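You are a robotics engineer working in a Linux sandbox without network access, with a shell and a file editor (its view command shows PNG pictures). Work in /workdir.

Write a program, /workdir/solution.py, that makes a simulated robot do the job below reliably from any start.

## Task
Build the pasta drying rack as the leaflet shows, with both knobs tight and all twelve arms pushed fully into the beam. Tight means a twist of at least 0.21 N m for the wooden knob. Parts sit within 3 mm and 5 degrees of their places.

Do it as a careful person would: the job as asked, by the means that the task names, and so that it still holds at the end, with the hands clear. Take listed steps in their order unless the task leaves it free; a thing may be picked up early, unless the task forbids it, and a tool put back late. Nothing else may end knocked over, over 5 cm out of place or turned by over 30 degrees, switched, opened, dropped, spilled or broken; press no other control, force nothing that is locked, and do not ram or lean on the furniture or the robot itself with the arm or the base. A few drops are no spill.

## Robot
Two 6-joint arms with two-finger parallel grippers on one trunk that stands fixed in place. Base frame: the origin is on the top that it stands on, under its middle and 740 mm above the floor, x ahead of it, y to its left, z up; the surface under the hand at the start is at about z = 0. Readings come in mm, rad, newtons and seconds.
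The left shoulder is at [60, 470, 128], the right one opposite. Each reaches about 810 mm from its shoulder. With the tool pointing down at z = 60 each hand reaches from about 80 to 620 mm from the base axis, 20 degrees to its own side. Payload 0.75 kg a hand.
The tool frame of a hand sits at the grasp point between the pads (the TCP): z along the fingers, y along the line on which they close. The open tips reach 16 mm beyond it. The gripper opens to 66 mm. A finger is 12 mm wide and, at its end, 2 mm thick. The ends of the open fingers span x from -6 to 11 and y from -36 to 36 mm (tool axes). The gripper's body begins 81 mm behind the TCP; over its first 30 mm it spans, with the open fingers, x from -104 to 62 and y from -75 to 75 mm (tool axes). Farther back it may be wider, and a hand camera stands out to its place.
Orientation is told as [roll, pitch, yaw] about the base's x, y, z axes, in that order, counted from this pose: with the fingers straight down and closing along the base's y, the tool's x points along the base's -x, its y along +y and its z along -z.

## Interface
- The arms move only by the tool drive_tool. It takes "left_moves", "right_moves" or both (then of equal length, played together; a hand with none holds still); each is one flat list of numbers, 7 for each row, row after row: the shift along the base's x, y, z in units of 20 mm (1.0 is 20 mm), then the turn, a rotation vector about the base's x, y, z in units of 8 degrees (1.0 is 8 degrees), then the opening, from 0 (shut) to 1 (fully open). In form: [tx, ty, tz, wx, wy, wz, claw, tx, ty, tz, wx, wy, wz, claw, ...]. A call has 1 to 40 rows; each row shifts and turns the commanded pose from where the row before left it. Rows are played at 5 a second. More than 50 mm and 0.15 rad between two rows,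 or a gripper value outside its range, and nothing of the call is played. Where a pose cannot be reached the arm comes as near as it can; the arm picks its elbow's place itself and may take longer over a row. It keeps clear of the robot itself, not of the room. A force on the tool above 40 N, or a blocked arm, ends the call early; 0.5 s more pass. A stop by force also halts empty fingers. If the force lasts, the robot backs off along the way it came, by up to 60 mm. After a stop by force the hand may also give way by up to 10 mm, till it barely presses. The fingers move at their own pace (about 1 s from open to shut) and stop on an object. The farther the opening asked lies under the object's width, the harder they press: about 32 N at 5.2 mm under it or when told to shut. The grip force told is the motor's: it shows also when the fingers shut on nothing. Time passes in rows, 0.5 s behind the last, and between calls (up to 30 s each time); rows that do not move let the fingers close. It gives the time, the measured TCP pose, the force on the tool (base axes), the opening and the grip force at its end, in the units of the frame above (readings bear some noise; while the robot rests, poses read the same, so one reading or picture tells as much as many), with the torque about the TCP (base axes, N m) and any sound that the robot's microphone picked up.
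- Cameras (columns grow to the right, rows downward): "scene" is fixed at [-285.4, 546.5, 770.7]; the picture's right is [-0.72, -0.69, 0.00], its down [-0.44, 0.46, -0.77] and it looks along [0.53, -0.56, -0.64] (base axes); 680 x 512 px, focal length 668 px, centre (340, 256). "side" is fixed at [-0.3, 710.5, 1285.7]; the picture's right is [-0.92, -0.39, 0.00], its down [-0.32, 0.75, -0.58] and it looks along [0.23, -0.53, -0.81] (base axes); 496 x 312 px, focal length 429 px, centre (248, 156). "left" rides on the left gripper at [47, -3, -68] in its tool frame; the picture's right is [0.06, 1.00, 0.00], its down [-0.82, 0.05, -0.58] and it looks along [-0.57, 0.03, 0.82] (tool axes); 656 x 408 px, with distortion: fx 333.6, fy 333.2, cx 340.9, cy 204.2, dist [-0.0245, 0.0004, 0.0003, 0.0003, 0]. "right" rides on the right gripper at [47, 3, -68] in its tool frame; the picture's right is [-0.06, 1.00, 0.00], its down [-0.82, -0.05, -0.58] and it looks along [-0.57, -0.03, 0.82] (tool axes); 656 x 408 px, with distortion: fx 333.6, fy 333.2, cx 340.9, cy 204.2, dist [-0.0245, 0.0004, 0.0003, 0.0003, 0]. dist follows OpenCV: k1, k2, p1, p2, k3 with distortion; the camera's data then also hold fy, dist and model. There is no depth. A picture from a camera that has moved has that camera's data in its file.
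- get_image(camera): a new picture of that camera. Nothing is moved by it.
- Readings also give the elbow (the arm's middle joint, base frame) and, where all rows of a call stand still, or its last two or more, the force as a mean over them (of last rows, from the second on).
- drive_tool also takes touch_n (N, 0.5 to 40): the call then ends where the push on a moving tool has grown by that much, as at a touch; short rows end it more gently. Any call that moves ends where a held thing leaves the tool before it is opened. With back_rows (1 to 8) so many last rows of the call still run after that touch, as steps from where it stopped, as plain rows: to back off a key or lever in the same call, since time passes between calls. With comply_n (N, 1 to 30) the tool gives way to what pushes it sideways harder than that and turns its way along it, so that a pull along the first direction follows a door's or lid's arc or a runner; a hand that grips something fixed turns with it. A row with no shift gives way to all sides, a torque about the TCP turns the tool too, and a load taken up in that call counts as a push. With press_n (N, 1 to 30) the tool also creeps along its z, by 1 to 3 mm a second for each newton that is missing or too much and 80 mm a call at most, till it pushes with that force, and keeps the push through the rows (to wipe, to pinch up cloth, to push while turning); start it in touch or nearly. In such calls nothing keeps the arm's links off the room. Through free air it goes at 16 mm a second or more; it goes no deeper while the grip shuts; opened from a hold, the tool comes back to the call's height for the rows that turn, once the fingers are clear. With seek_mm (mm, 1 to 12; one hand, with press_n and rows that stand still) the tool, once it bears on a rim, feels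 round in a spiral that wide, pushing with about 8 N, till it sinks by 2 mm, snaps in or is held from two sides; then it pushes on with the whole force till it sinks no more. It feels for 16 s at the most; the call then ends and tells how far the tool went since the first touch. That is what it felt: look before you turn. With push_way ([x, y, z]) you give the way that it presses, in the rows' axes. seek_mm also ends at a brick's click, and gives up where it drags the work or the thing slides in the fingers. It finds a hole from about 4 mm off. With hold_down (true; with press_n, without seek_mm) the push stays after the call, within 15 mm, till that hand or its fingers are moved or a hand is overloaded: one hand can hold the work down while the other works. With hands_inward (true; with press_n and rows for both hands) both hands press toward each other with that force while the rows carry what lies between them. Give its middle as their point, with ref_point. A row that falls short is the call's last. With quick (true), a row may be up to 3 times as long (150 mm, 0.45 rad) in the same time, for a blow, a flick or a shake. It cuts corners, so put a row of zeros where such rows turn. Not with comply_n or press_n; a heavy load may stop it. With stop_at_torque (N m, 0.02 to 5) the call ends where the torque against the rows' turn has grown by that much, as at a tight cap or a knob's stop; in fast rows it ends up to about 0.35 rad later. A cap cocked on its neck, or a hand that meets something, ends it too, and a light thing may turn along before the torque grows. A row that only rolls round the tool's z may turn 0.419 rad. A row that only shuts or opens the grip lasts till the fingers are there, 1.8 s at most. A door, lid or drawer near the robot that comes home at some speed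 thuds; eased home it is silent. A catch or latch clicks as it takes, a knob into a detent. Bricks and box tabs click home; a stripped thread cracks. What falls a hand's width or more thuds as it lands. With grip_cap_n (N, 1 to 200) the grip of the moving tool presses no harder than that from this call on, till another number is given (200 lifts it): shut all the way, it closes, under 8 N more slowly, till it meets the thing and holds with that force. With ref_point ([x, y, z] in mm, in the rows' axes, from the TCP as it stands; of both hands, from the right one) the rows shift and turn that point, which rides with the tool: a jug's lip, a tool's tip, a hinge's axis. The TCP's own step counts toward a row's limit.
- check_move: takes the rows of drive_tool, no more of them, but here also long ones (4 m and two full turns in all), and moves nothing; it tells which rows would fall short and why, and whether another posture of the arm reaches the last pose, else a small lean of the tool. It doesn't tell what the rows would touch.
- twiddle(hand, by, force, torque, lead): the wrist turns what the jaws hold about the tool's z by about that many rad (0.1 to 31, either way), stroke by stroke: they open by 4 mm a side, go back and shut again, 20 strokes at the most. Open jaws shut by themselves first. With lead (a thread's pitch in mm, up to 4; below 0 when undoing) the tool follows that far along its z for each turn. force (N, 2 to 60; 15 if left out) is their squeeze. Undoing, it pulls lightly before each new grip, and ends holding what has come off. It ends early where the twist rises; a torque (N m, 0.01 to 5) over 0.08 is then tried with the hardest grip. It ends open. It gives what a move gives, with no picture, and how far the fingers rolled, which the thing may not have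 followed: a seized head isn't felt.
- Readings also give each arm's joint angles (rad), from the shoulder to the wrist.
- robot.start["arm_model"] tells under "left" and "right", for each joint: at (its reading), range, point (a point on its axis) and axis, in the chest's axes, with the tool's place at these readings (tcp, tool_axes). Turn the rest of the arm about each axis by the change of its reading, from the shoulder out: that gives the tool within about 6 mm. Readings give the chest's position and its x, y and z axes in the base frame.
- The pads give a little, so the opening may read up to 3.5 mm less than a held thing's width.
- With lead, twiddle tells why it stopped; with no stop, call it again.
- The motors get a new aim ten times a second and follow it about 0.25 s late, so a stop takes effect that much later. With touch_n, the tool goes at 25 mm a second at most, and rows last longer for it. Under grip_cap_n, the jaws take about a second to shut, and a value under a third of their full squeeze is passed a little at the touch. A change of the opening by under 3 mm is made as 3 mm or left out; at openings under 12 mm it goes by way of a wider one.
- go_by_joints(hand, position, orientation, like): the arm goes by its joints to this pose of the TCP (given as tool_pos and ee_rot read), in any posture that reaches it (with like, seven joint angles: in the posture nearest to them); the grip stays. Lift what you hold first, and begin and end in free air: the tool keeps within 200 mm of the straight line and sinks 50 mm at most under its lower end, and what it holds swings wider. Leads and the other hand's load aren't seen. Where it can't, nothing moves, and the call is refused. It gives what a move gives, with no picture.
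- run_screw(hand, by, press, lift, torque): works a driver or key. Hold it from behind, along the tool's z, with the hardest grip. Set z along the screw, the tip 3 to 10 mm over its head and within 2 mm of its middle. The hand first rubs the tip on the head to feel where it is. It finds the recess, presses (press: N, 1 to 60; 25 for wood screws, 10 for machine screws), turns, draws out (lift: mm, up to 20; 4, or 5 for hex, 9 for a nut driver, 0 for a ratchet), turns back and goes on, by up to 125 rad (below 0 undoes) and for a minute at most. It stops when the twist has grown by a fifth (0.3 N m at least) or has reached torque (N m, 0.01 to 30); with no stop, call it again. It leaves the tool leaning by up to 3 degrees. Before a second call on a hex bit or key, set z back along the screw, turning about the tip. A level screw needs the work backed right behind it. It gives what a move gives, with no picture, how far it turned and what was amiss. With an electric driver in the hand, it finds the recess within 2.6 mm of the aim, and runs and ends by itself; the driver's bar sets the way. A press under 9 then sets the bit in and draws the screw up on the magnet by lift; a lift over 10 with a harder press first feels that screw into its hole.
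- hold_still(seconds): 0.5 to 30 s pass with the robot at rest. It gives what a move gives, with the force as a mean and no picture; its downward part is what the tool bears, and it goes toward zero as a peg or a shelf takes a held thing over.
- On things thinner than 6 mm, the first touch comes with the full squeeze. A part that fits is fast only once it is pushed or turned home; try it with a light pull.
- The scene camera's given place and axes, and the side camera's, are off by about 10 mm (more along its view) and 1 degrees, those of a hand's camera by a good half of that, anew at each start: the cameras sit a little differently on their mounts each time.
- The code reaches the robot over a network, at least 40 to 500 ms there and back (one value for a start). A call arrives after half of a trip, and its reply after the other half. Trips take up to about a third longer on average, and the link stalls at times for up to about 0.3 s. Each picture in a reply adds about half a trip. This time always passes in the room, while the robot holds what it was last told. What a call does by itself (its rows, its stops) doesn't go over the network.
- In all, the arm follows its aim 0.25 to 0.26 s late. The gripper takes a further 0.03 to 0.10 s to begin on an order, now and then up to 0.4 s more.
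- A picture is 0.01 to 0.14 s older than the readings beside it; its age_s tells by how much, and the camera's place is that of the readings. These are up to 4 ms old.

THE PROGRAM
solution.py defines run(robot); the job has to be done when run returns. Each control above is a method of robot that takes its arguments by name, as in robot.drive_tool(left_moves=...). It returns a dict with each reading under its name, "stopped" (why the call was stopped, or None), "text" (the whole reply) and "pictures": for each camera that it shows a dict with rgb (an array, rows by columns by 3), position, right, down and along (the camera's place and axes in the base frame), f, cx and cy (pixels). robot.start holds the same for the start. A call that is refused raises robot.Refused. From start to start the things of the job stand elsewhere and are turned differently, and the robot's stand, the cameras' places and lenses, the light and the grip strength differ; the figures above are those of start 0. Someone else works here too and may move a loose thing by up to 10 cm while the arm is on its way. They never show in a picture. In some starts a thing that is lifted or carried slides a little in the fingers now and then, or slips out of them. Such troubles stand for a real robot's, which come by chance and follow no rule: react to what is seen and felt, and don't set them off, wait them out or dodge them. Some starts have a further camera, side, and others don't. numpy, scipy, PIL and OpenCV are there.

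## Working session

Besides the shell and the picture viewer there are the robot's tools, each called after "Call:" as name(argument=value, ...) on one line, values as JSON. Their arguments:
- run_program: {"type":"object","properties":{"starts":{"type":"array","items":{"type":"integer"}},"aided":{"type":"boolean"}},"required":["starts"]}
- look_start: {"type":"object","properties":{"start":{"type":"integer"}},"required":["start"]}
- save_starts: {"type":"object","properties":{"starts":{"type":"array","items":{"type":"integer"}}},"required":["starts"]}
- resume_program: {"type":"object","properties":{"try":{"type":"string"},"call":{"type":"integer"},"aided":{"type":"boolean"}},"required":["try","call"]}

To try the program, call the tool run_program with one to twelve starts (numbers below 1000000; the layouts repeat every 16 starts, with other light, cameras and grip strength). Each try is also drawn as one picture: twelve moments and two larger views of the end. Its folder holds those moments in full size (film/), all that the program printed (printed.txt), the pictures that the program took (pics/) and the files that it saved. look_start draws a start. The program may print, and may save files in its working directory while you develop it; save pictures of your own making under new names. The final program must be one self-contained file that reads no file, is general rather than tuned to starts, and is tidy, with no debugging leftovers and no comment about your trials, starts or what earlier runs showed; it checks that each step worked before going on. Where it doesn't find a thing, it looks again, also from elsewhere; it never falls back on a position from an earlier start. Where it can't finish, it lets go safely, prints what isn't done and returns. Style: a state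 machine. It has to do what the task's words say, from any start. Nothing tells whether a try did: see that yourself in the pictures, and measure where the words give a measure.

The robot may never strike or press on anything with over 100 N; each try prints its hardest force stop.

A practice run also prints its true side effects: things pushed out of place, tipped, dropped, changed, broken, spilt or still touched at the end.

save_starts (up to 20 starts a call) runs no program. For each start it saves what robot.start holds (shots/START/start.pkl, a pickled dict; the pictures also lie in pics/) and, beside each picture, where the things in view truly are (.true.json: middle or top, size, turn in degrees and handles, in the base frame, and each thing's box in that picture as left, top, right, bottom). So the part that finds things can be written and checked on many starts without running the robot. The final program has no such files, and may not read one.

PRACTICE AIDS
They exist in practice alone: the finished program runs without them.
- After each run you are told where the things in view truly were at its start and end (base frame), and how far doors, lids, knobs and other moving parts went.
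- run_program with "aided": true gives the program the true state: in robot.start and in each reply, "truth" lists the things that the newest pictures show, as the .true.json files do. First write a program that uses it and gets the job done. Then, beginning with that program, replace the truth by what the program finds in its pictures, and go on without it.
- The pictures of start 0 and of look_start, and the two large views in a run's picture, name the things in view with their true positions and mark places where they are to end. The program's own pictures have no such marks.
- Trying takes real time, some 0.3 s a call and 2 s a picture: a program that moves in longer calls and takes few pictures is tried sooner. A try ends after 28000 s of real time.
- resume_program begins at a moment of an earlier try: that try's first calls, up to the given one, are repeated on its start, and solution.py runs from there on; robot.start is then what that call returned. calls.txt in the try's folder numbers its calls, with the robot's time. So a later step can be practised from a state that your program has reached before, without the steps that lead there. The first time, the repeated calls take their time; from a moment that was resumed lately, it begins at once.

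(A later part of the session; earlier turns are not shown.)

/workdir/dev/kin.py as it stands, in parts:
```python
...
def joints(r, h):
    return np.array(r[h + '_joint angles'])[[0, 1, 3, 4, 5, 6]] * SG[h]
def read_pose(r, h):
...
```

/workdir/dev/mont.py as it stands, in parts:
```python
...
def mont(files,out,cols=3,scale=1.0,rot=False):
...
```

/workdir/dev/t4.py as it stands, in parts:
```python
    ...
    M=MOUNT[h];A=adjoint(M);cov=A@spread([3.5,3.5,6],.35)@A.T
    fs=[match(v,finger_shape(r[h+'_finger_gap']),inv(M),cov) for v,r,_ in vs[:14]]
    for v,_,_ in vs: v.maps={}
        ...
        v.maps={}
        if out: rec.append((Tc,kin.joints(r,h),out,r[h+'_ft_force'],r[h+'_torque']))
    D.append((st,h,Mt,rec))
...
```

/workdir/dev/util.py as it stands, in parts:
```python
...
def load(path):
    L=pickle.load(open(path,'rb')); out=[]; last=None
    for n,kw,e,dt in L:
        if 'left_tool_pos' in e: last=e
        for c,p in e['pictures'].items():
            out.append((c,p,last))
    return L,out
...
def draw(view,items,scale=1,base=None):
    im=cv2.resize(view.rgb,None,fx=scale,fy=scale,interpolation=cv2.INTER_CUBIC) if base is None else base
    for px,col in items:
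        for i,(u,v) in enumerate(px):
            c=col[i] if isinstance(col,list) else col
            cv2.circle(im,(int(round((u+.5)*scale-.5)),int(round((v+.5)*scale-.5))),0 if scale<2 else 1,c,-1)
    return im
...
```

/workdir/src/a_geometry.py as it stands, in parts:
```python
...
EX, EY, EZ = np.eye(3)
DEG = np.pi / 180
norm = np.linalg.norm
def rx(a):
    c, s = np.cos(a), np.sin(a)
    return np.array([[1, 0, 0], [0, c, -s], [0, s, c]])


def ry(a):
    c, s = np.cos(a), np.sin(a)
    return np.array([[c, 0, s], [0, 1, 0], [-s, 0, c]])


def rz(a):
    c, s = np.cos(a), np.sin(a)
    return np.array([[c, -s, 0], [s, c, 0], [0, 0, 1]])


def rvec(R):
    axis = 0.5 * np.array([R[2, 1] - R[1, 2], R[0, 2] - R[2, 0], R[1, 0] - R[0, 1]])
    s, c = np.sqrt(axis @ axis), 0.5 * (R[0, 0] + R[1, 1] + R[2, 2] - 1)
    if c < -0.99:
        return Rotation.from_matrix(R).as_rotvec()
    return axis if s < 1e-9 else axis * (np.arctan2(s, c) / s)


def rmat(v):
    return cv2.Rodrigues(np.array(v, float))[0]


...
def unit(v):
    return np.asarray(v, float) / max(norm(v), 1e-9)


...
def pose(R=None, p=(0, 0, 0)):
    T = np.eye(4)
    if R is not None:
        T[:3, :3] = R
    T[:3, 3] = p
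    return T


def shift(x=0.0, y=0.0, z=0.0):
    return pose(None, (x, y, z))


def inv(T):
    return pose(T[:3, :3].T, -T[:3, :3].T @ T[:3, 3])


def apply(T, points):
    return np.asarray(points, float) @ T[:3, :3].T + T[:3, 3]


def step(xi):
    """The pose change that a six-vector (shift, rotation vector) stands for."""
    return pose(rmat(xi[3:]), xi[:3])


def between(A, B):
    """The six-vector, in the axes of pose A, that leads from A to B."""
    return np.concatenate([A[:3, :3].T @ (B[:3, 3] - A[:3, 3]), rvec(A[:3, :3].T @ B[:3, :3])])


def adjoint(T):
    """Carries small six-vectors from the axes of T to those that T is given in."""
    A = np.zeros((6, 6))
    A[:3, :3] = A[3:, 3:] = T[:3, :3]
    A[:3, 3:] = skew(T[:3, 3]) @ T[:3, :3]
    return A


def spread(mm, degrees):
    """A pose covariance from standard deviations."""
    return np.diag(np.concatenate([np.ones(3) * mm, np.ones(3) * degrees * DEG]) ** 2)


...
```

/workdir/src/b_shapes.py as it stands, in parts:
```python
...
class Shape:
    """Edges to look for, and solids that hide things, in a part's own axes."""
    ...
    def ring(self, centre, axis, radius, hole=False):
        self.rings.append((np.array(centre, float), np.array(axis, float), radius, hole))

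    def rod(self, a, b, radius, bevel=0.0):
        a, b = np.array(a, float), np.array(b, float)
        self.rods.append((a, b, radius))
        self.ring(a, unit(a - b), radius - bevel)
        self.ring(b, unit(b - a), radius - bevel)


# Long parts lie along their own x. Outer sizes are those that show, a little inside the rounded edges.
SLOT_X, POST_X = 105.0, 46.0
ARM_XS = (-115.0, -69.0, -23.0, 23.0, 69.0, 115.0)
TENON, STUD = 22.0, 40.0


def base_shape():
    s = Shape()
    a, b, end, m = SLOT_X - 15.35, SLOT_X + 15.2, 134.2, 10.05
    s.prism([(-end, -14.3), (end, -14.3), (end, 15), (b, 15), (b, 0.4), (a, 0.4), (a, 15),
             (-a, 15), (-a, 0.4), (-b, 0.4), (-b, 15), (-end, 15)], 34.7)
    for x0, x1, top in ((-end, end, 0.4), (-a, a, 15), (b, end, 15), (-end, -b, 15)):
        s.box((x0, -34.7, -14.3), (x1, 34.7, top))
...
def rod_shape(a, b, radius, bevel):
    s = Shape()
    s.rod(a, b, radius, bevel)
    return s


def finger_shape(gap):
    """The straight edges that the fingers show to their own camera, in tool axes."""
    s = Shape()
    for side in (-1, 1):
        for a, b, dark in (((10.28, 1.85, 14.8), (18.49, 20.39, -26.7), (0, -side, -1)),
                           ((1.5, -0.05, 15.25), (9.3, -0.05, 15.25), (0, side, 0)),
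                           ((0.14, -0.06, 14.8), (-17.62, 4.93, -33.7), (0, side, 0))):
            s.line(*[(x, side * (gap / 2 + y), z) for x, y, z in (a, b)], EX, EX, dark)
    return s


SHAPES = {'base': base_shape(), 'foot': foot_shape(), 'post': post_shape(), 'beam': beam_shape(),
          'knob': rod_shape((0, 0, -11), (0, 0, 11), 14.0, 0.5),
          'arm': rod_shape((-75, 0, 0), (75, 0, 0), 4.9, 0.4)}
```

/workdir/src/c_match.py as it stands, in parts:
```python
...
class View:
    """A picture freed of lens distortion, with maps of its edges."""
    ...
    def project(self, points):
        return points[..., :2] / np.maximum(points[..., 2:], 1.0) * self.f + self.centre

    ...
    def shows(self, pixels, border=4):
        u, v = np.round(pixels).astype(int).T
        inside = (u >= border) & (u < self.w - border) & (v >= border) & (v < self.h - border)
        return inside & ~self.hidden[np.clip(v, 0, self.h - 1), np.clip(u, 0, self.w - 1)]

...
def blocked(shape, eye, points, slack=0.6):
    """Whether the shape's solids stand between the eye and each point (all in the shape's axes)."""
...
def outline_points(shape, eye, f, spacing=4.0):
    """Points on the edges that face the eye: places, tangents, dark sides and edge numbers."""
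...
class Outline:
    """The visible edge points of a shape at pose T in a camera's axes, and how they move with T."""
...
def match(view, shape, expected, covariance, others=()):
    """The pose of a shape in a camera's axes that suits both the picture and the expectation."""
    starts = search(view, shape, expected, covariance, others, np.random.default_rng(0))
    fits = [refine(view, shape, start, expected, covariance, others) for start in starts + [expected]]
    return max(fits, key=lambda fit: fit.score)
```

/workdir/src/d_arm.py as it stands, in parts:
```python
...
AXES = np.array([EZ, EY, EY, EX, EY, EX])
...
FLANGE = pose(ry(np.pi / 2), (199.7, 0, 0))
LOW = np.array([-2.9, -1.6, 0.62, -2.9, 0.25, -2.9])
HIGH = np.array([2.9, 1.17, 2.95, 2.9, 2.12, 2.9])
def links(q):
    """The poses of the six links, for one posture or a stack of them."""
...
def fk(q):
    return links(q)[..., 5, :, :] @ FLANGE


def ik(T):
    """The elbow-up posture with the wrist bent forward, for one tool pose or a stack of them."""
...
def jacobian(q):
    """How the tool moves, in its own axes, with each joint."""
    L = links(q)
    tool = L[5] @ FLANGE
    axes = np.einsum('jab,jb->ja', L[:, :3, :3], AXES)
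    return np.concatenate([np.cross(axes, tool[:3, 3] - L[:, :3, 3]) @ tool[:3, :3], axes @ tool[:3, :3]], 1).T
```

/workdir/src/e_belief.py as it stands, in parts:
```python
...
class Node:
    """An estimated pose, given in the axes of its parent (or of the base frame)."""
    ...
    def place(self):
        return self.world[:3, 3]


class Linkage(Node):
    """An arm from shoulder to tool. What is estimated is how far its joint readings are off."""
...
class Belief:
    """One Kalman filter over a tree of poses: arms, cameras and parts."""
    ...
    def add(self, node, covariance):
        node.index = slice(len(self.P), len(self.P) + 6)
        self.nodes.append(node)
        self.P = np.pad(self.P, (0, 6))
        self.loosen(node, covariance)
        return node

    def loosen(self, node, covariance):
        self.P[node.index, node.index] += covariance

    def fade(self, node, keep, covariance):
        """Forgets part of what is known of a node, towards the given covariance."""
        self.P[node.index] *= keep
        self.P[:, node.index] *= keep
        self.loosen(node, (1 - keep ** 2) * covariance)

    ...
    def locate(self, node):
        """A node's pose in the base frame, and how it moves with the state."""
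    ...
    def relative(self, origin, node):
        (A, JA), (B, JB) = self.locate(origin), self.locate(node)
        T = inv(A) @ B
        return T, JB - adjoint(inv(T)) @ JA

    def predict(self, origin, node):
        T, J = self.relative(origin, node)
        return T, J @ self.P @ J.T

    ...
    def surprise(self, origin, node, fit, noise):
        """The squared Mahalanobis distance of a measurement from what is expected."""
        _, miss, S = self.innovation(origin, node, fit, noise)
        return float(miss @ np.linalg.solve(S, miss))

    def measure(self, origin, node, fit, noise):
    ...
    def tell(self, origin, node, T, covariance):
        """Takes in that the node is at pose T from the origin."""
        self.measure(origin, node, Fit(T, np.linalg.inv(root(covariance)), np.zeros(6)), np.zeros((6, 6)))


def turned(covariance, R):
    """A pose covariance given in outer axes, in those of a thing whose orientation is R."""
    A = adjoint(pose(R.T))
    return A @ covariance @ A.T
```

View /workdir/tmp/m.png

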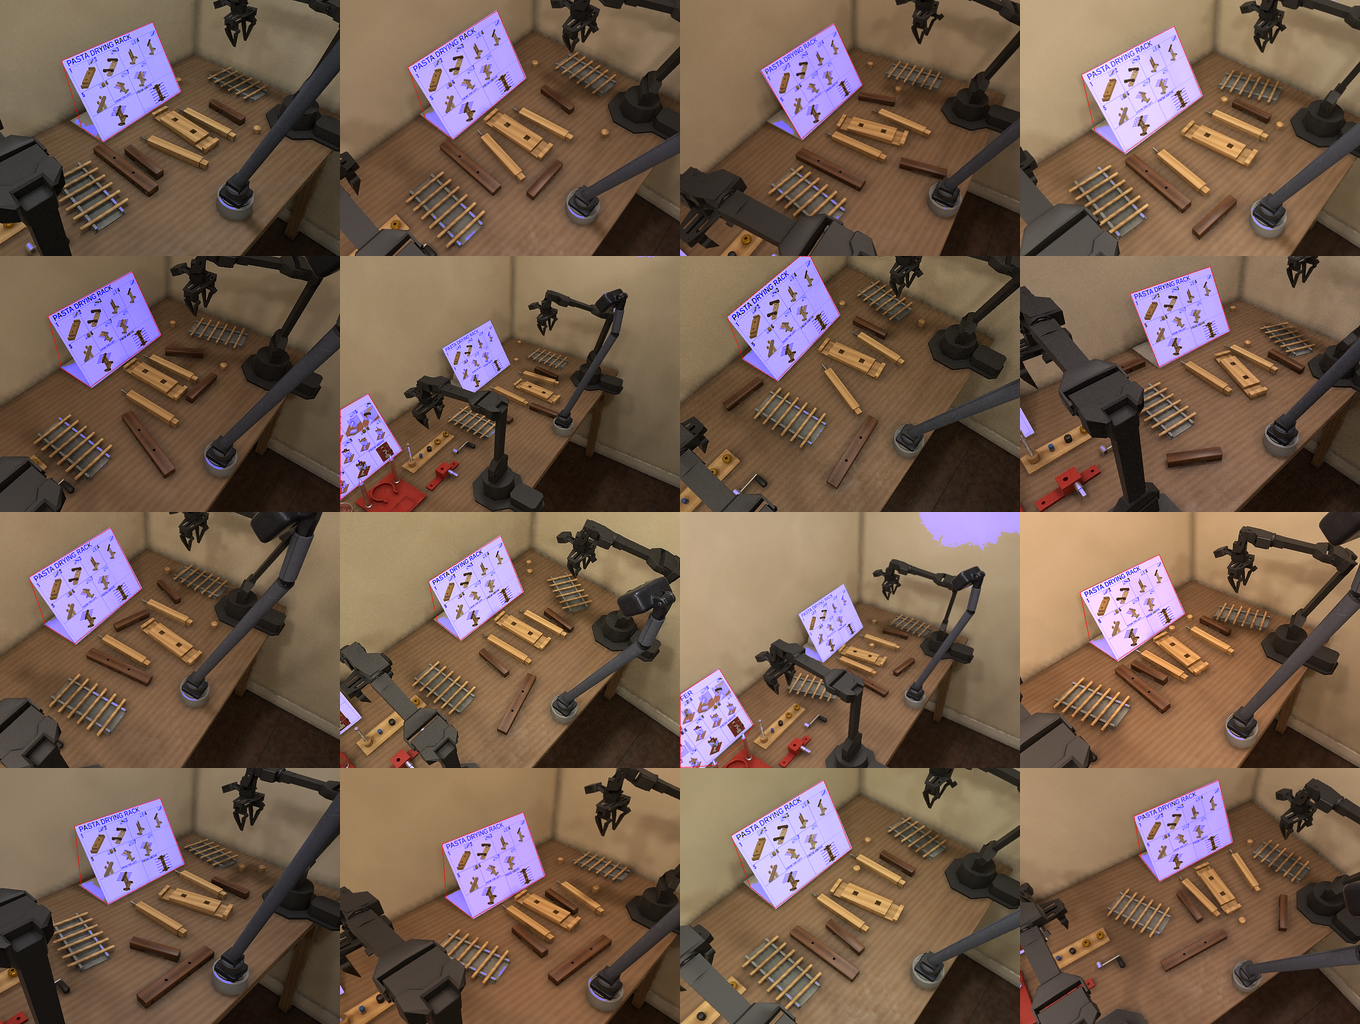

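```bash
cd /workdir; python3 - <<'E'
import re
p='src/b_shapes.py'; s=open(p).read()
s=s.replace("""(((10.28, 1.85, 14.8), (18.49, 20.39, -26.7), (0, -side, -1)),
                           ((1.5, -0.05, 15.25), (9.3, -0.05, 15.25), (0, side, 0)),
                           ((0.14, -0.06, 14.8), (-17.62, 4.93, -33.7), (0, side, 0))):""","""(((8.78, 1.85, 15.4), (16.99, 20.39, -26.1), (0, -side, -1)),
                           ((0.0, -0.05, 15.85), (7.8, -0.05, 15.85), (0, side, 0)),
                           ((-1.36, -0.06, 15.4), (-19.12, 4.93, -33.1), (0, side, 0))):""")
s=s.replace('''def finger_shape(gap):''','''def leaflet_shape():
    """The sheet, leaning back from its lower edge."""
    s = Shape()
    half, top = 210 * EY, np.array([148.5, 0, 257])
    front = unit(np.cross(top, EY))
    for a, b, dark in ((-half, half, -top), (half, half + top, EY), (-half, top - half, -EY), (top - half, top + half, top)):
        s.line(a + 2 * EZ, b + 2 * EZ, front, front, dark)
    return s


def finger_shape(gap):''')
s=s.replace("""'arm': rod_shape((-75, 0, 0), (75, 0, 0), 4.9, 0.4)}""","""'arm': rod_shape((-75, 0, 0), (75, 0, 0), 4.9, 0.4), 'leaflet': leaflet_shape()}""")
s=s.replace('''        self.ring(b, unit(b - a), radius - bevel)
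''','''        self.ring(b, unit(b - a), radius - bevel)

    def balls(self):
        """Rows of x, y, z and radius that roughly fill the shape."""
        out = []
        for low, high in self.boxes:
            radius = min(high - low) / 2
            counts = np.ceil((high - low - 2 * radius) / (1.6 * radius) - 0.01).astype(int) + 1
            grid = np.meshgrid(*[np.linspace(a + radius, b - radius, n) for a, b, n in zip(low, high, counts)])
            out += [(*p, 1.25 * radius) for p in np.reshape(grid, (3, -1)).T]
        for a, b, radius in self.rods:
            inset = min(radius, norm(b - a) / 2) * unit(b - a)
            out += [(*p, 1.2 * radius) for p in np.linspace(a + inset, b - inset, int(norm(b - a) / 14) + 1)]
        return np.array(out)
''')
open(p,'w').write(s)
E
cat > src/f_hand.py <<'E'
from e_belief import *  # dev


# ---------------------------------------------------------------- the hands

OPEN = 66.0                                                   # the widest gap between the fingers
PLAY = np.array([0.15, 0.6, 0.45, 0.15, 0.28, 0.22]) * DEG     # how far friction lets each joint trail its aim
LEVERS = np.array([520, 520, 430, 200, 220, 120])              # mm that the hand sweeps per radian of each joint
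SLACK = spread(0.7, 0.2)                                       # what the model of an arm leaves unexplained


class Trouble(Exception):
    """A step did not go as it should."""


def travel(a, b):
    return norm((a - b) * LEVERS, axis=-1)


def sag(q):
    """How far each joint's aim has to lead it to bear the arm's weight."""
    L = links(q)
    axes, origins = np.einsum('...jab,jb->...ja', L[..., :3, :3], AXES), L[..., :3, 3]
    gripper = origins[..., 5:, :] + 90 * L[..., 5:, :3, 0]
    moments = np.cross(axes, gripper - origins)[..., 2]
    moments[..., 1] += 0.8 * np.cross(axes[..., 1, :], origins[..., 2, :])[..., 2]
    return moments * [0, 0.5, 0.5, 1.2, 0.6, 0] * DEG / 300


ARM_BALLS = {1: [(0, 0, z, 50) for z in range(60, 301, 60)],
             2: [(0, 0, 0, 62)] + [(x, 0, 0, 55) for x in range(60, 301, 60)],
             4: [(45, 0, 0, 46)]}
BODY_BALLS = ([(x, y, -104, 29) for x in (-25, 10, 38) for y in (-30, 0, 30)]
              + [(x, y, -104, 29) for x in (-55, -82) for y in (-8, 8)])
FINGER_BALLS = [(1, 1.5, 13, 3), (6, 1.5, 13, 3), (0, 3.5, 6, 4.5), (7, 3.5, 6, 4.5), (-2, 5.5, -3, 6), (7, 5.5, -3, 6),
                (-4, 9, -15, 8.5), (7, 9, -15, 8.5), (-7, 13, -30, 12), (6, 13, -30, 12), (0, 18, -55, 23), (0, 22, -85, 25)]


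class Hand:
    """One arm with its gripper and camera: its readings, its estimated pose and the rows that move it."""

    def __init__(self, name, belief, start):
        self.name, self.belief = name, belief
        self.side = 1 if name == 'left' else -1
        self.stand = belief.add(Node(shift(60, 470 * self.side, 128)), spread((5, 5, 3), 0.4))
        self.linkage = belief.add(Linkage(self.stand), np.diag(np.square(np.array([1.2, 0.6, 0.6, 2.5, 1.8, 2.2]) * DEG)))
        self.tool = belief.add(Node(np.eye(4), self.linkage), SLACK)
        self.read(start)
        mount = inv(self.tool.world) @ View(start['pictures'][name]).given
        self.camera = belief.add(Node(mount, self.tool), spread((3.5, 3.5, 6), 0.45))
        self.opening, self.load = OPEN, None
        self.aim, self.way = self.q + sag(self.q), np.zeros(6)

    @property
    def q(self):
        return self.linkage.q

    def read(self, reply):
        def reading(key):
            return np.array(reply[f'{self.name}_{key}'], float)

        q = reading('joint angles')[[0, 1, 3, 4, 5, 6]] * [-self.side, 1, 1, -self.side, 1, -self.side]
        told = pose(Rotation.from_euler('xyz', reading('ee_rot')).as_matrix() @ ry(np.pi),
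                    reading('tool_pos') - (60, 470 * self.side, 128))
        weights = np.array([1, 1, 1, 200, 200, 200]) / 300
        J = weights[:, None] * jacobian(q)
        q = q + np.linalg.solve(J.T @ J + np.eye(6), J.T @ (weights * between(fk(q), told)))
        moved = travel(q, self.q)
        if moved > 1.2:
            keep = 0.85 * np.exp(-moved / 500)
            self.tool.T = step(keep * between(np.eye(4), self.tool.T))
            self.belief.fade(self.tool, keep, SLACK)
        else:
            self.belief.fade(self.tool, 0.98, SLACK)
        self.linkage.read(q)
        self.gap, self.force, self.torque = float(reading('finger_gap')), reading('ft_force'), reading('torque')

    def posture(self, T):
        """The joint readings at which the tool truly is at T (one pose or a stack)."""
        return ik(inv(self.stand.T) @ T @ inv(self.tool.T)) - self.linkage.offsets

    def pose_at(self, q):
        return self.stand.T @ fk(q + self.linkage.offsets) @ self.tool.T

    def line(self, A, B):
        """Postures along the straight way between two tool poses."""
        xi = between(A, B)
        count = int(max(norm(xi[:3]) / 10, norm(xi[3:]) / 0.05)) + 2
        return self.posture(np.array([A @ step(t * xi) for t in np.linspace(0, 1, count)]))

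    def balls(self, q, gap, extra=()):
        """Centres, for each of a stack of postures, and radii of balls that fill arm, gripper and fingers."""
        L = self.stand.T @ links(q + self.linkage.offsets)
        fingers = [(x, s * (gap / 2 + y), z, r) for x, y, z, r in FINGER_BALLS for s in (-1, 1)]
        groups = [(L[:, j], np.array(balls, float)) for j, balls in ARM_BALLS.items()]
        groups.append((L[:, 5] @ FLANGE @ self.tool.T, np.array(BODY_BALLS + fingers + list(extra))))
        centres = [balls[:, :3] @ np.swapaxes(T[:, :3, :3], 1, 2) + T[:, None, :3, 3] for T, balls in groups]
        return np.concatenate(centres, 1), np.concatenate([balls[:, 3] for _, balls in groups])

    def forget_aim(self):
        """The robot has set its aim to where the arm stands."""
        self.aim, self.way = self.q.copy(), np.clip(-sag(self.q) / PLAY, -1, 1)

    def rows(self, path, speed):
        """Rows for drive_tool that lead the arm through these postures, ahead of its sag and friction."""
        corners = [self.q] + list(path)
        fine = np.concatenate([np.linspace(a, b, int(travel(a, b) / 5) + 2)[1:] for a, b in zip(corners, corners[1:])])
        bias = self.aim - self.q - sag(self.q) - self.way * PLAY
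        aims, last = [self.aim], self.q
        for q, lead in zip(fine, sag(fine)):
            self.way = np.clip(self.way + (q - last) * LEVERS / 0.8, -1, 1)
            bias = bias * np.exp(-travel(q, last) / 300)
            aims.append(q + lead + self.way * PLAY + bias)
            last = q
        aims, self.aim = np.array(aims), aims[-1]
        T = fk(aims)
        turns = np.arccos(np.clip((np.einsum('nij,nij->n', T[1:, :3, :3], T[:-1, :3, :3]) - 1) / 2, -1, 1))
        effort = np.max([norm(np.diff(T[:, :3, 3], axis=0), axis=1) / 46, turns / 0.138,
                         np.abs(np.diff(aims, axis=0)).max(1) / 0.22], 0)
        done = np.concatenate([[0], np.cumsum(effort + 1e-9)])
        count = int(done[-1] / speed) + 1
        paces = np.ones(1) if count == 1 and done[-1] < 0.3 else np.array([0.5] + [1] * (count - 1) + [0.5, 0.15])
        marks = np.concatenate([[0], np.cumsum(paces)]) * done[-1] / paces.sum()
        T = fk(np.array([np.interp(marks, done, aim) for aim in aims.T]).T)
        return [self.row(B[:3, 3] - A[:3, 3], rvec(B[:3, :3] @ A[:3, :3].T)) for A, B in zip(T, T[1:])]

    def row(self, move=(0, 0, 0), turn=(0, 0, 0)):
        return [float(v) for v in (*np.divide(move, 20), *np.divide(turn, 8 * DEG), self.opening / OPEN)]
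E
cat > src/g_room.py <<'E'
from f_hand import *  # dev
from scipy.sparse.csgraph import dijkstra


# ---------------------------------------------------------------- the room, and ways through it

MARGIN = 20.0   # mm to keep from everything on a free move


class Part(Node):
    """A thing on the table. Once it is fitted, `seat` tells where."""

    def __init__(self, kind, T, parent):
        super().__init__(T, parent)
        self.kind, self.seat = kind, None

    @property
    def shape(self):
        return SHAPES[self.kind]

    def balls(self, T):
        balls = self.shape.balls()
        return np.column_stack([apply(T, balls[:, :3]), balls[:, 3]])


class Solids:
    """Rounded boxes to keep clear of."""

    def __init__(self):
        self.items = []

    def box(self, low, high, T=np.eye(4), radius=0.0):
        self.items.append((inv(T @ shift(*np.add(low, high) / 2)), np.subtract(high, low) / 2, radius))

    def rod(self, a, b, radius):
        axis = unit(np.subtract(b, a))
        across = unit(np.cross(axis, [0.6, 0.5, 0.62]))
        self.box((0, 0, 0), (norm(np.subtract(b, a)), 0, 0), pose(np.array([axis, across, np.cross(axis, across)]).T, a), radius)

    def part(self, shape, T):
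        for low, high in shape.boxes:
            self.box(low, high, T)
        for a, b, radius in shape.rods:
            inset = min(radius, norm(b - a) / 2 - 1) * unit(b - a)
            self.rod(*apply(T, [a + inset, b - inset]), 1.1 * radius)

    def distance(self, centres, radii):
        """The least distance of the balls from the solids, for each set of centres."""
        least = np.full(centres.shape[:-1], 500.0)
        for back, half, radius in self.items:
            out = np.abs(centres @ back[:3, :3].T + back[:3, 3]) - half
            least = np.minimum(least, np.sqrt((np.maximum(out, 0) ** 2).sum(-1)) + np.minimum(out.max(-1), 0) - radius)
        return (least - radii).min(-1)


class Room:
    """Everything that has been found, and what that leaves free for the arms."""

    def __init__(self, start):
        self.belief = Belief()
        self.hands = [Hand(name, self.belief, start) for name in ('left', 'right')]
        self.cameras = {hand.name: hand.camera for hand in self.hands}
        self.cameras['scene'] = self.belief.add(Node(View(start['pictures']['scene']).given), spread((8, 8, 16), 0.9))
        self.parts, self.leaflet, self.trays = [], None, []
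        self.back_wall, self.right_wall, self.left_bound = 800.0, -760.0, 400.0

    def other(self, hand):
        return self.hands[hand is self.hands[0]]

    def all(self, kind):
        return [part for part in self.parts if part.kind == kind]

    @property
    def base(self):
        return self.all('base')[0]

    def fixtures(self):
        """Walls, the robot's own stands, the leaflet, the trays and the neighbouring work place."""
        solids = Solids()
        solids.box((self.back_wall, -2000, -100), (2000, 2000, 2000))
        solids.box((-2000, -2000, -100), (2000, self.right_wall, 2000))
        solids.box((150, self.left_bound, -100), (2000, 2000, 130))
        solids.box((470, self.left_bound + 30, -100), (2000, 2000, 270))
        solids.rod((0, 0, 0), (0, 0, 50), 52)
        solids.rod((0, 0, 50), (-180, 0, 585), 32)
        for hand in self.hands:
            x, y, _ = hand.stand.place
            solids.rod((x, y, 0), (x, y, 70), 75)
            solids.box((x - 200, y - 85, -20), (x + 85, y + 85, 0), radius=22)
        if self.leaflet is not None:
            solids.box((0, -212, 0), (6, 212, 302), self.leaflet.world @ pose(ry(30 * DEG)))
            solids.box((0, -212, 0), (190, 212, 4), self.leaflet.world)
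        for T in self.trays:
            for x in (-45, 45):
                solids.box((x - 5, -125, -19), (x + 5, 125, -2), T)
        return solids

    def obstacles(self, skip=(), table=True):
        solids = self.fixtures()
        if table:
            solids.box((-2000, -2000, -500), (2000, 2000, 0))
        for part in self.parts:
            if part not in skip:
                solids.part(part.shape, part.world)
        return solids

    def clearance(self, hand, q, solids, gap, extra=(), other=True):
        """How far the arm stays from the solids and from the other arm, for each of a stack of postures."""
        centres, radii = hand.balls(q, gap, extra)
        least = solids.distance(centres, radii)
        if other:
            partner = self.other(hand)
            (theirs,), sizes = partner.balls(partner.q[None], partner.gap)
            squares = (centres ** 2).sum(-1)[..., None] + (theirs ** 2).sum(-1) - 2 * centres @ theirs.T
            least = np.minimum(least, ((np.sqrt(np.maximum(squares, 0)) - sizes).min(-1) - radii).min(-1))
        return least

    def route(self, hand, goal):
        """Postures that lead freely to the goal: the shortest way over a random road map, checked as needed."""
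        solids = self.obstacles([hand.load])
        extra = () if hand.load is None else hand.load.balls(hand.load.T)
        gap, ends = max(hand.gap, hand.opening), np.array([hand.q, goal])
        at_ends = self.clearance(hand, ends, solids, gap, extra)

        def free(q):
            needed = np.minimum((at_ends - 2 + 0.12 * travel(q[:, None], ends)).min(1), MARGIN)
            return self.clearance(hand, q, solids, gap, extra) >= needed

        def passable(a, b):
            q = np.linspace(a, b, int(travel(a, b) / 14) + 2)
            return free(q[::5]).all() and free(q).all()

        if passable(*ends):
            return [goal]
        rng = np.random.default_rng(0)
        for count, scatter in ((120, 0.25), (300, 0.6)):
            raised = hand.posture(np.array([shift(z=z) @ T for T in hand.pose_at(ends) for z in (40, 90, 160, 240)]))
            drawn = ends[0] + rng.uniform(-0.1, 1.1, (count, 1)) * (ends[1] - ends[0]) + rng.normal(0, scatter, (count, 6))
            drawn[:, 1] -= rng.uniform(0, 0.6, count)
            stops = np.clip(np.concatenate([raised, drawn]), LOW, HIGH)
            stops = np.concatenate([ends, stops[free(stops)]])
            lengths, checked = travel(stops[:, None], stops) + 30, set()
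            for _ in range(150):
                total, before = dijkstra(lengths, indices=1, return_predecessors=True)
                if not np.isfinite(total[0]):
                    break
                way = [0]
                while way[-1] != 1:
                    way.append(before[way[-1]])
                for a, b in zip(way, way[1:]):
                    if (a, b) not in checked and not passable(stops[a], stops[b]):
                        lengths[a, b] = lengths[b, a] = np.inf
                        break
                    checked.add((a, b))
                else:
                    return list(stops[way[1:]])
        raise Trouble(f'no free way for the {hand.name} arm')
E
cat > src/h_sight.py <<'E'
from g_room import *  # dev


# ---------------------------------------------------------------- finding and following parts in pictures

COUNTS = {'base': 1, 'beam': 1, 'post': 2, 'foot': 2, 'arm': 12, 'knob': 2}
SIZES = {'base': (270, 70, 30), 'beam': (270, 40, 26), 'post': (215, 30, 30), 'foot': (160, 30, 30),
         'arm': (150, 10, 24), 'knob': (25, 25, 22)}
DARK_KINDS = ('foot', 'beam')
RESTS = {'base': [shift(z=15)],
         'beam': [shift(z=13), pose(rx(np.pi / 2), (0, 0, 20))],
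         'post': [shift(8, 0, 15), pose(rz(np.pi), (-8, 0, 15))],
         'foot': [pose(rx(k * np.pi / 2), (0, 0, 15)) for k in range(4)],
         'arm': [shift(z=19), shift(z=5)],
         'knob': [shift(z=11)]}
FINGER_MASK = np.array([(8.7, 0, 15.9), (8.7, 1.8, 15.9), (18, 22.5, -30.4), (18, 70, -30.4), (-23.5, 70, -44.4),
                        (-23.5, 6.1, -44.4), (-1.5, 0, 15.9)])
FIT_NOISE = spread(0.15, 0.08)
CELL = 2.5   # mm, of the maps that show the table from above


def flat(T, mm, degrees):
    """The covariance, in its own axes, of a thing at T that may have slid and turned on the table."""
    return turned(spread((mm, mm, 0.01), (0.001, 0.001, degrees)), T[:3, :3])


class Sight(View):
    """A picture together with what is known of the room."""

    def __init__(self, room, name, picture):
        super().__init__(picture)
        self.room, self.belief, self.camera = room, room.belief, room.cameras[name]
        self.name = name  # dev
        self.tones = None
        mask = np.zeros((self.h, self.w), np.uint8)
        back = inv(self.camera.world)
        balls = [(np.linspace((0, 0, 20), (-180, 0, 585), 30), np.r_[50, 45, 40, np.full(27, 30)])]
        for hand in room.hands:
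            if hand.camera is self.camera:
                for side in (-1, 1):
                    corners = apply(inv(self.camera.T), (FINGER_MASK + (0, hand.gap / 2, 0)) * (1, side, 1))
                    cv2.fillPoly(mask, [np.round(self.project(corners)).astype(np.int32)], 1)
            else:
                (centres,), radii = hand.balls(hand.q[None], hand.gap)
                balls.append((centres, radii))
        for centres, radii in balls:
            for centre, radius in zip(apply(back, centres), radii):
                if centre[2] > radius:
                    across = unit(np.cross(centre, EX))
                    rim = [centre + 1.05 * radius * rmat(a * unit(centre)) @ across for a in np.arange(10) * np.pi / 5]
                    cv2.fillConvexPoly(mask, np.round(self.project(np.array(rim))).astype(np.int32), 1)
        self.hidden = cv2.dilate(mask, np.ones((7, 7))) > 0

    # -- following what is known

    def screens(self, shape, T, part=None):
        """The other parts that may hide some of a shape at T."""
        camera = self.camera.world
        points = apply(T, outline_points(shape, inv(T)[:3, 3], self.f, 10.0)[0])
        backs = [(other.shape, inv(other.world) @ camera) for other in self.room.parts if other is not part]
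        return [(other, back) for other, back in backs if blocked(other, back[:3, 3], apply(back, points), -6).any()]

    def share(self, shape, T, part=None):
        """How many points of the shape's outline show, and what share of all that is."""
        eye = inv(T)[:3, 3]
        whole = np.count_nonzero(~blocked(shape, eye, outline_points(shape, eye, self.f)[0]))
        count = Outline(self, shape, T).count and Outline(self, shape, T, self.screens(shape, T, part)).count
        return count, count / max(whole, 1)

    def follow(self, part, doubt=None):
        """Takes in where a known part shows. True if it is there, False if not, None if the picture can't tell.

        `doubt` is a node and a covariance: how that node may have moved since it was last seen."""
        T, J = self.belief.relative(self.camera, part)
        count, share = self.share(part.shape, T, part)
        if count < 12 or (count < 40 and share < 0.5):
            return None
        covariance, screens = J @ self.belief.P @ J.T + 4 * FIT_NOISE, self.screens(part.shape, T, part)
        noise = self.noise(part.kind, T)
        fit = match(self, part.shape, T, covariance, screens)
        steady = fit.support > 0.6 and self.belief.surprise(self.camera, part, fit, noise) < 30
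        if doubt is not None:
            node, moved = doubt
            wider = match(self, part.shape, T, covariance + J[:, node.index] @ moved @ J[:, node.index].T, screens)
            if wider.support > 0.7 and (not steady or wider.score > fit.score + 0.03):
                self.belief.loosen(node, moved)
                fit, steady = wider, True
        note('follow', self, part, fit, T, steady, fit is not None and doubt is not None and fit is wider)  # dev
        if steady:
            self.belief.measure(self.camera, part, fit, noise)
        return steady or (False if share > 0.5 else None)

    def noise(self, kind, T):
        """The errors that all edges of a fitted shape share."""
        if kind == 'leaflet':
            return spread(4, 1)
        ray = T[:3, :3].T @ T[:3, 3]
        blur = 0.3 * norm(ray) / self.f
        covariance = FIT_NOISE + spread(blur, 0)
        covariance[:3, :3] += np.outer(ray, ray) * ((0.2 + blur) / SIZES[kind][0]) ** 2
        return covariance

    def follow_all(self, parts):
        """Follows the parts, those that show best first. Gives those that are not where they were."""
        back = inv(self.camera.world)
        ranked = sorted(parts, key=lambda part: -Outline(self, part.shape, back @ part.world).count)
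        return [part for part in ranked if self.follow(part) is False]

    def follow_fingers(self, hand):
        """Takes in where the fingers show to their own camera."""
        hidden, self.hidden = self.hidden, np.zeros_like(self.hidden)
        T, covariance = self.belief.predict(hand.camera, hand.tool)
        fit = match(self, finger_shape(hand.gap), T, covariance + FIT_NOISE)
        self.hidden, self.maps = hidden, {}
        note('fingers', self, hand, fit, T)  # dev
        if fit.support > 0.7:
            self.belief.measure(hand.camera, hand.tool, fit, spread(0.3, 0.2))

    # -- finding what is not known

    def from_above(self, image, x, y, z):
        """The image's values at points of the room, and whether each of them shows."""
        points = apply(inv(self.camera.world), np.stack(np.broadcast_arrays(x, y, z), -1))
        pixels = self.project(points).astype(np.float32)
        shown = self.shows(pixels.reshape(-1, 2), 1).reshape(pixels.shape[:-1]) & (points[..., 2] > 30)
        return cv2.remap(image, pixels, None, cv2.INTER_LINEAR), shown

    def tone(self):
        """Each pixel's lightness and warmth of colour, compared with the table's."""
        if self.tones is None:
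            logs = np.log(self.smooth + 4)
            tones = np.dstack([logs.mean(2), cv2.GaussianBlur(logs[..., 0] - logs[..., 2], (0, 0), 1.0)])
            samples, shown = self.from_above(tones, *np.mgrid[0:620:8, -600:330:8], 0)
            samples = samples[shown] if shown.sum() > 50 else tones[~self.hidden]
            self.tones = tones - np.median(samples[samples[:, 1] > np.percentile(samples[:, 1], 75) - 0.2], 0)
        return self.tones

    def find_walls(self):
        """The table ends where its redness does."""
        logs = np.log(self.smooth + 4)
        redness = logs[..., 0] - logs[..., 1]
        for wall, (x, y) in (('back_wall', np.mgrid[560:900:2, -600:400:6]), ('right_wall', np.mgrid[-540:-880:-2, 100:640:4][::-1])):
            values, shown = self.from_above(redness, x, y, 0)
            values = cv2.blur(values, (1, 7))
            drop = (np.clip(values[:-8] - values[8:], -0.08, 0.08) * (shown[:-8] & shown[8:])).mean(1)
            if drop.max() > 0.008:
                setattr(self.room, wall, float((x if wall == 'back_wall' else y)[np.argmax(drop) + 4, 0]))

    def find_leaflet(self):
        """The white sheet that leans behind the kit."""
        tones = self.tone()
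        white = ((tones[..., 0] > 0.3) & (tones[..., 1] < -0.28)).astype(np.float32)
        x, y = (v.reshape(-1, 1) for v in np.mgrid[350:750:8, -500:250:8])
        across, up = (v.ravel() for v in np.meshgrid([-235, -195, -100, 0, 100, 195, 235], [-0.1, 0.04, 0.3, 0.6, 0.95, 1.1]))
        inside = (np.abs(across) < 210) & (up > 0) & (up < 1)
        values, shown = self.from_above(white, x + 148.5 * up, y + across, 257 * up + 0 * x)
        votes = ((values - 0.5) * shown) @ np.where(inside, 1.0, -1.0)
        best = np.argmax(votes)
        T = shift(x[best, 0], y[best, 0])
        fit = self.try_pose('leaflet', T, 12, 3)
        if fit.support > 0.55:
            self.room.leaflet = self.enter('leaflet', fit, T)

    def candidates(self, kind, most):
        """Poses on the table at which a patch of the part's size and tone shows."""
        length, width, height = SIZES[kind]
        room, (light, warmth) = self.room, np.moveaxis(self.tone(), -1, 0)
        image = np.clip(1.5 * warmth - light, -0.1, 0.7) if kind in DARK_KINDS else np.clip(light, -0.15, 0.6)
        image[warmth < -0.3] = 0
        for part in room.parts:
            T = inv(self.camera.world) @ part.world
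            points = apply(T, outline_points(part.shape, inv(T)[:3, 3], self.f)[0])
            points = points[points[:, 2] > 30]
            if len(points) > 2:
                cv2.fillConvexPoly(image, cv2.convexHull(np.round(self.project(points)).astype(np.int32)), 0)
        x, y = np.mgrid[-40:room.back_wall:CELL, room.right_wall:room.left_bound + 20:CELL]
        values, shown = self.from_above(image, x, y, height - 6)
        values, middle = values * shown, np.array([x.mean(), y.mean()])
        size = int(np.hypot(*values.shape))
        inner = [int(v / CELL / 2) * 2 + 1 for v in (width, length)]
        outer = [v + 8 for v in inner]
        found = []
        for angle in np.arange(0, np.pi, np.pi if kind == 'knob' else 5 * DEG):
            R = rz(angle)[:2, :2]
            warp = np.column_stack([R[::-1, ::-1], ((np.array(values.shape) - 1) / 2 - R @ [size / 2, size / 2])[::-1]])
            chart = cv2.warpAffine(values, warp, (size, size), flags=cv2.INTER_LINEAR | cv2.WARP_INVERSE_MAP)
            score = (cv2.blur(chart, inner) - cv2.blur(chart, outer)) / (1 - np.prod(inner) / np.prod(outer))
            for i, j in zip(*np.nonzero((score > 0.14) & (score == cv2.dilate(score, np.ones((9, 9)))))):
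                found.append((score[i, j], pose(rz(angle), (*(middle + R @ [i - size / 2, j - size / 2] * CELL), 0))))
        kept = []
        for _, T in sorted(found, key=lambda each: -each[0]):
            if len(kept) < most and all((np.abs(between(K, T)[:2]) > (0.6 * length, width + 8)).any() for K in kept):
                kept.append(T)
        return kept

    def try_pose(self, kind, T, mm, degrees):
        """Fits a part that is thought to rest near T."""
        camera, J = self.belief.locate(self.camera)
        J = adjoint(inv(T) @ camera) @ J
        covariance = J @ self.belief.P @ J.T + flat(T, mm, degrees) + FIT_NOISE
        seen = inv(camera) @ T
        return match(self, SHAPES[kind], seen, covariance, self.screens(SHAPES[kind], seen))

    def enter(self, kind, fit, rest):
        """Makes a newly found part known. It lies as high and as level as the pose `rest`."""
        part = self.belief.add(Part(kind, rest, None), flat(rest, 60, 0.1 if kind == 'knob' else 20) + spread(0.15, 0.05))
        self.belief.measure(self.camera, part, fit, self.noise(kind, fit.T))
        return part

    def discover(self, kinds, tumbled=False):
        """Looks for the parts of these kinds that are not known yet."""
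        for kind in kinds:
            missing = COUNTS[kind] - len(self.room.all(kind))
            for T in self.candidates(kind, missing + 2) if missing else ():
                rests = [T @ rest for rest in (RESTS[kind] if tumbled or kind == 'post' else RESTS[kind][:1])]
                fit, rest = max(((self.try_pose(kind, rest, 5, 2.5), rest) for rest in rests), key=lambda each: each[0].score)
                note('candidate', self, kind, fit, rest)  # dev
                if fit.support > 0.8 and self.share(SHAPES[kind], fit.T)[1] > 0.75 and self.vacant(kind, fit):
                    self.enter(kind, fit, rest)
                    if len(self.room.all(kind)) == COUNTS[kind]:
                        break

    def vacant(self, kind, fit):
        balls = SHAPES[kind].balls()
        return self.room.obstacles(table=False).distance(apply(self.camera.world @ fit.T, balls[:, :3]), 0.0) > 0
E
cat > dev/notes.py <<'E'
import builtins
def note(*a): pass
builtins.note=note
E
cat > dev/t14.py <<'E'
from util import *
import builtins
from h_sight import *
def note(what,v,*a):
    if what=='candidate': C.append(a)
builtins.note=note
ims=[]
for s in map(int,sys.argv[1:]):
    st=pickle.load(open(f'/workdir/shots/{s}/start.pkl','rb')); C=[]
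    t=time.time()
    room=Room(st); v=Sight(room,'scene',st['pictures']['scene'])
    v.find_walls(); v.find_leaflet(); v.discover(COUNTS)
    print(s,'%.1fs'%(time.time()-t),room.back_wall,room.right_wall,room.leaflet and room.leaflet.place[:2],{k:len(room.all(k)) for k in COUNTS},' '.join('%s%.0f'%(k[:2],100*f.support) for k,f,r in C))
    it=[]
    for p in room.parts+[room.leaflet]*(room.leaflet is not None):
        it.append((Outline(v,p.shape,inv(v.camera.world)@p.world).pixels,(0,255,0)))
    im=draw(v,it); im[v.hidden,2]=120; ims.append(im)
mont(ims,'/workdir/tmp/m.png',4,.6)
E
cd dev; python3 t14.py `seq 0 15`
```

```text
0 2.3s 676.0 -628.0 [ 488.15 -104.23] {'base': 0, 'beam': 0, 'post': 0, 'foot': 0, 'arm': 0, 'knob': 0} ba100 ba74 ba68 be68 be63 be68 po98 po99 po88 po98 fo89 fo85 fo83 fo97 ar90 ar97 ar100 ar100 ar100 ar90 ar97 ar97 ar88 ar100 ar93 ar100 ar99 ar79 kn98 kn98 kn80 kn76
1 2.5s 666.0 -630.0 [ 501.51 -115.93] {'base': 0, 'beam': 0, 'post': 0, 'foot': 0, 'arm': 0, 'knob': 0} ba99 ba58 ba63 be62 be88 be62 po99 po97 po80 po80 fo60 fo92 fo72 fo80 ar92 ar96 ar100 ar100 ar100 ar83 ar95 ar90 ar100 ar100 ar100 ar100 ar100 ar100 kn86 kn100 kn65 kn95
2 2.7s 730.0 -696.0 [ 522.03 -181.38] {'base': 0, 'beam': 0, 'post': 0, 'foot': 0, 'arm': 0, 'knob': 0} ba99 ba63 ba99 be64 be66 be62 po99 po97 po87 po81 fo99 fo84 fo90 fo93 ar99 ar93 ar100 ar100 ar100 ar93 ar100 ar74 ar100 ar69 ar93 ar98 ar89 ar94 kn81 kn82 kn95 kn97
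3 2.4s 660.0 -614.0 [475.18 -92.96] {'base': 0, 'beam': 0, 'post': 0, 'foot': 0, 'arm': 0, 'knob': 0} ba99 ba71 ba50 be67 be64 be89 po98 po98 po79 po81 fo99 fo81 fo90 fo89 ar94 ar100 ar91 ar100 ar100 ar100 ar90 ar89 ar97 ar100 ar78 ar98 ar64 ar91 kn93 kn88 kn92 kn67
4 2.5s 572.0 -712.0 [ 543.63 -163.52] {'base': 0, 'beam': 0, 'post': 0, 'foot': 0, 'arm': 0, 'knob': 0} ba99 ba75 ba70 be65 be79 be65 po99 po99 po83 po98 fo94 fo90 fo90 fo85 ar99 ar100 ar98 ar99 ar93 ar100 ar99 ar96 ar100 ar98 ar90 ar93 ar97 ar100 kn96 kn88 kn95 kn98
5 2.0s 568.0 -714.0 [ 531.6  -120.72] {'base': 0, 'beam': 0, 'post': 0, 'foot': 0, 'arm': 0, 'knob': 0} ba99 ba80 ba70 be75 be75 be79 po100 po100 po93 po91 fo97 fo94 fo96 fo97 ar98 ar100 ar100 ar97 ar98 ar95 ar97 ar100 ar91 ar100 ar96 ar84 ar93 ar70 kn95 kn100 kn91 kn100
6 2.3s 760.0 -644.0 [ 517.67 -112.17] {'base': 0, 'beam': 0, 'post': 0, 'foot': 0, 'arm': 0, 'knob': 0} ba100 ba77 ba69 be72 be76 be69 po99 po100 po87 po90 fo95 fo79 fo86 fo82 ar100 ar99 ar100 ar99 ar96 ar99 ar99 ar99 ar89 ar91 ar100 ar98 ar94 ar83 kn87 kn100 kn97 kn85
7 2.3s 572.0 -678.0 [ 544.98 -152.05] {'base': 0, 'beam': 0, 'post': 0, 'foot': 0, 'arm': 0, 'knob': 0} ba100 ba78 ba70 be76 be71 be75 po97 po100 po84 po83 fo100 fo90 fo96 fo87 ar97 ar100 ar94 ar91 ar98 ar100 ar94 ar100 ar82 ar94 ar84 ar79 ar72 ar99 kn96 kn94 kn84 kn100
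8 2.3s 728.0 -644.0 [ 504.61 -122.1 ] {'base': 0, 'beam': 0, 'post': 0, 'foot': 0, 'arm': 0, 'knob': 0} ba99 ba66 ba72 be92 be64 be57 po100 po99 po84 po83 fo99 fo94 fo96 fo84 ar98 ar97 ar98 ar96 ar92 ar98 ar99 ar99 ar91 ar82 ar99 ar92 ar79 ar83 kn97 kn90 kn81 kn98
9 2.1s 724.0 -620.0 [ 554.13 -137.33] {'base': 0, 'beam': 0, 'post': 0, 'foot': 0, 'arm': 0, 'knob': 0} ba99 ba74 ba76 be67 be78 be70 po98 po99 po90 po98 fo97 fo87 fo95 fo97 ar97 ar96 ar98 ar95 ar100 ar100 ar100 ar99 ar97 ar91 ar87 ar100 ar100 ar100 kn98 kn88 kn100 kn82
10 1.9s 574.0 -628.0 [ 494.59 -198.6 ] {'base': 0, 'beam': 0, 'post': 0, 'foot': 0, 'arm': 0, 'knob': 0} ba97 ba73 ba81 be67 be69 be60 po96 po97 po93 po92 fo91 fo93 fo98 fo92 ar95 ar93 ar92 ar92 ar99 ar90 ar98 ar100 ar85 ar85 ar95 ar81 kn98 kn100 kn61 kn59
11 2.5s 698.0 -632.0 [ 532.15 -168.65] {'base': 0, 'beam': 0, 'post': 0, 'foot': 0, 'arm': 0, 'knob': 0} ba100 ba77 ba100 be72 be60 be68 po99 po99 po88 po87 fo98 fo93 fo83 fo98 ar100 ar92 ar100 ar93 ar100 ar100 ar100 ar100 ar98 ar94 ar88 ar80 ar100 ar94 kn89 kn97 kn97 kn89
12 2.3s 712.0 -644.0 [ 504.83 -173.78] {'base': 0, 'beam': 0, 'post': 0, 'foot': 0, 'arm': 0, 'knob': 0} ba100 ba64 ba68 be67 be61 be74 po99 po99 po88 po89 fo88 fo99 fo84 fo92 ar100 ar100 ar100 ar94 ar98 ar99 ar87 ar99 ar88 ar98 ar88 ar95 ar100 ar100 kn97 kn95 kn78 kn72
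13 2.1s 730.0 -662.0 [ 490.78 -141.34] {'base': 0, 'beam': 0, 'post': 0, 'foot': 0, 'arm': 0, 'knob': 0} ba100 ba74 ba66 be55 be67 be67 po97 po99 po89 po90 fo95 fo88 fo90 fo99 ar97 ar100 ar87 ar92 ar95 ar100 ar100 ar98 ar98 ar100 ar90 ar83 ar99 ar77 kn93 kn96 kn79 kn73
14 2.4s 762.0 -632.0 [522.1  -73.14] {'base': 0, 'beam': 0, 'post': 0, 'foot': 0, 'arm': 0, 'knob': 0} ba100 ba70 ba66 be60 be66 be69 po97 po98 po76 po84 fo81 fo93 fo64 fo57 ar96 ar99 ar93 ar100 ar100 ar100 ar91 ar100 ar100 ar70 ar96 ar100 ar58 ar96 kn100 kn94 kn78 kn97
15 2.2s 760.0 -674.0 [ 548.82 -160.09] {'base': 0, 'beam': 0, 'post': 0, 'foot': 0, 'arm': 0, 'knob': 0} ba100 ba67 ba100 be51 be63 be60 po97 po99 po82 po81 fo92 fo70 fo98 fo82 ar98 ar98 ar96 ar99 ar100 ar98 ar98 ar99 ar88 ar88 ar95 ar95 ar83 ar99 kn90 kn70 kn86 kn73
```

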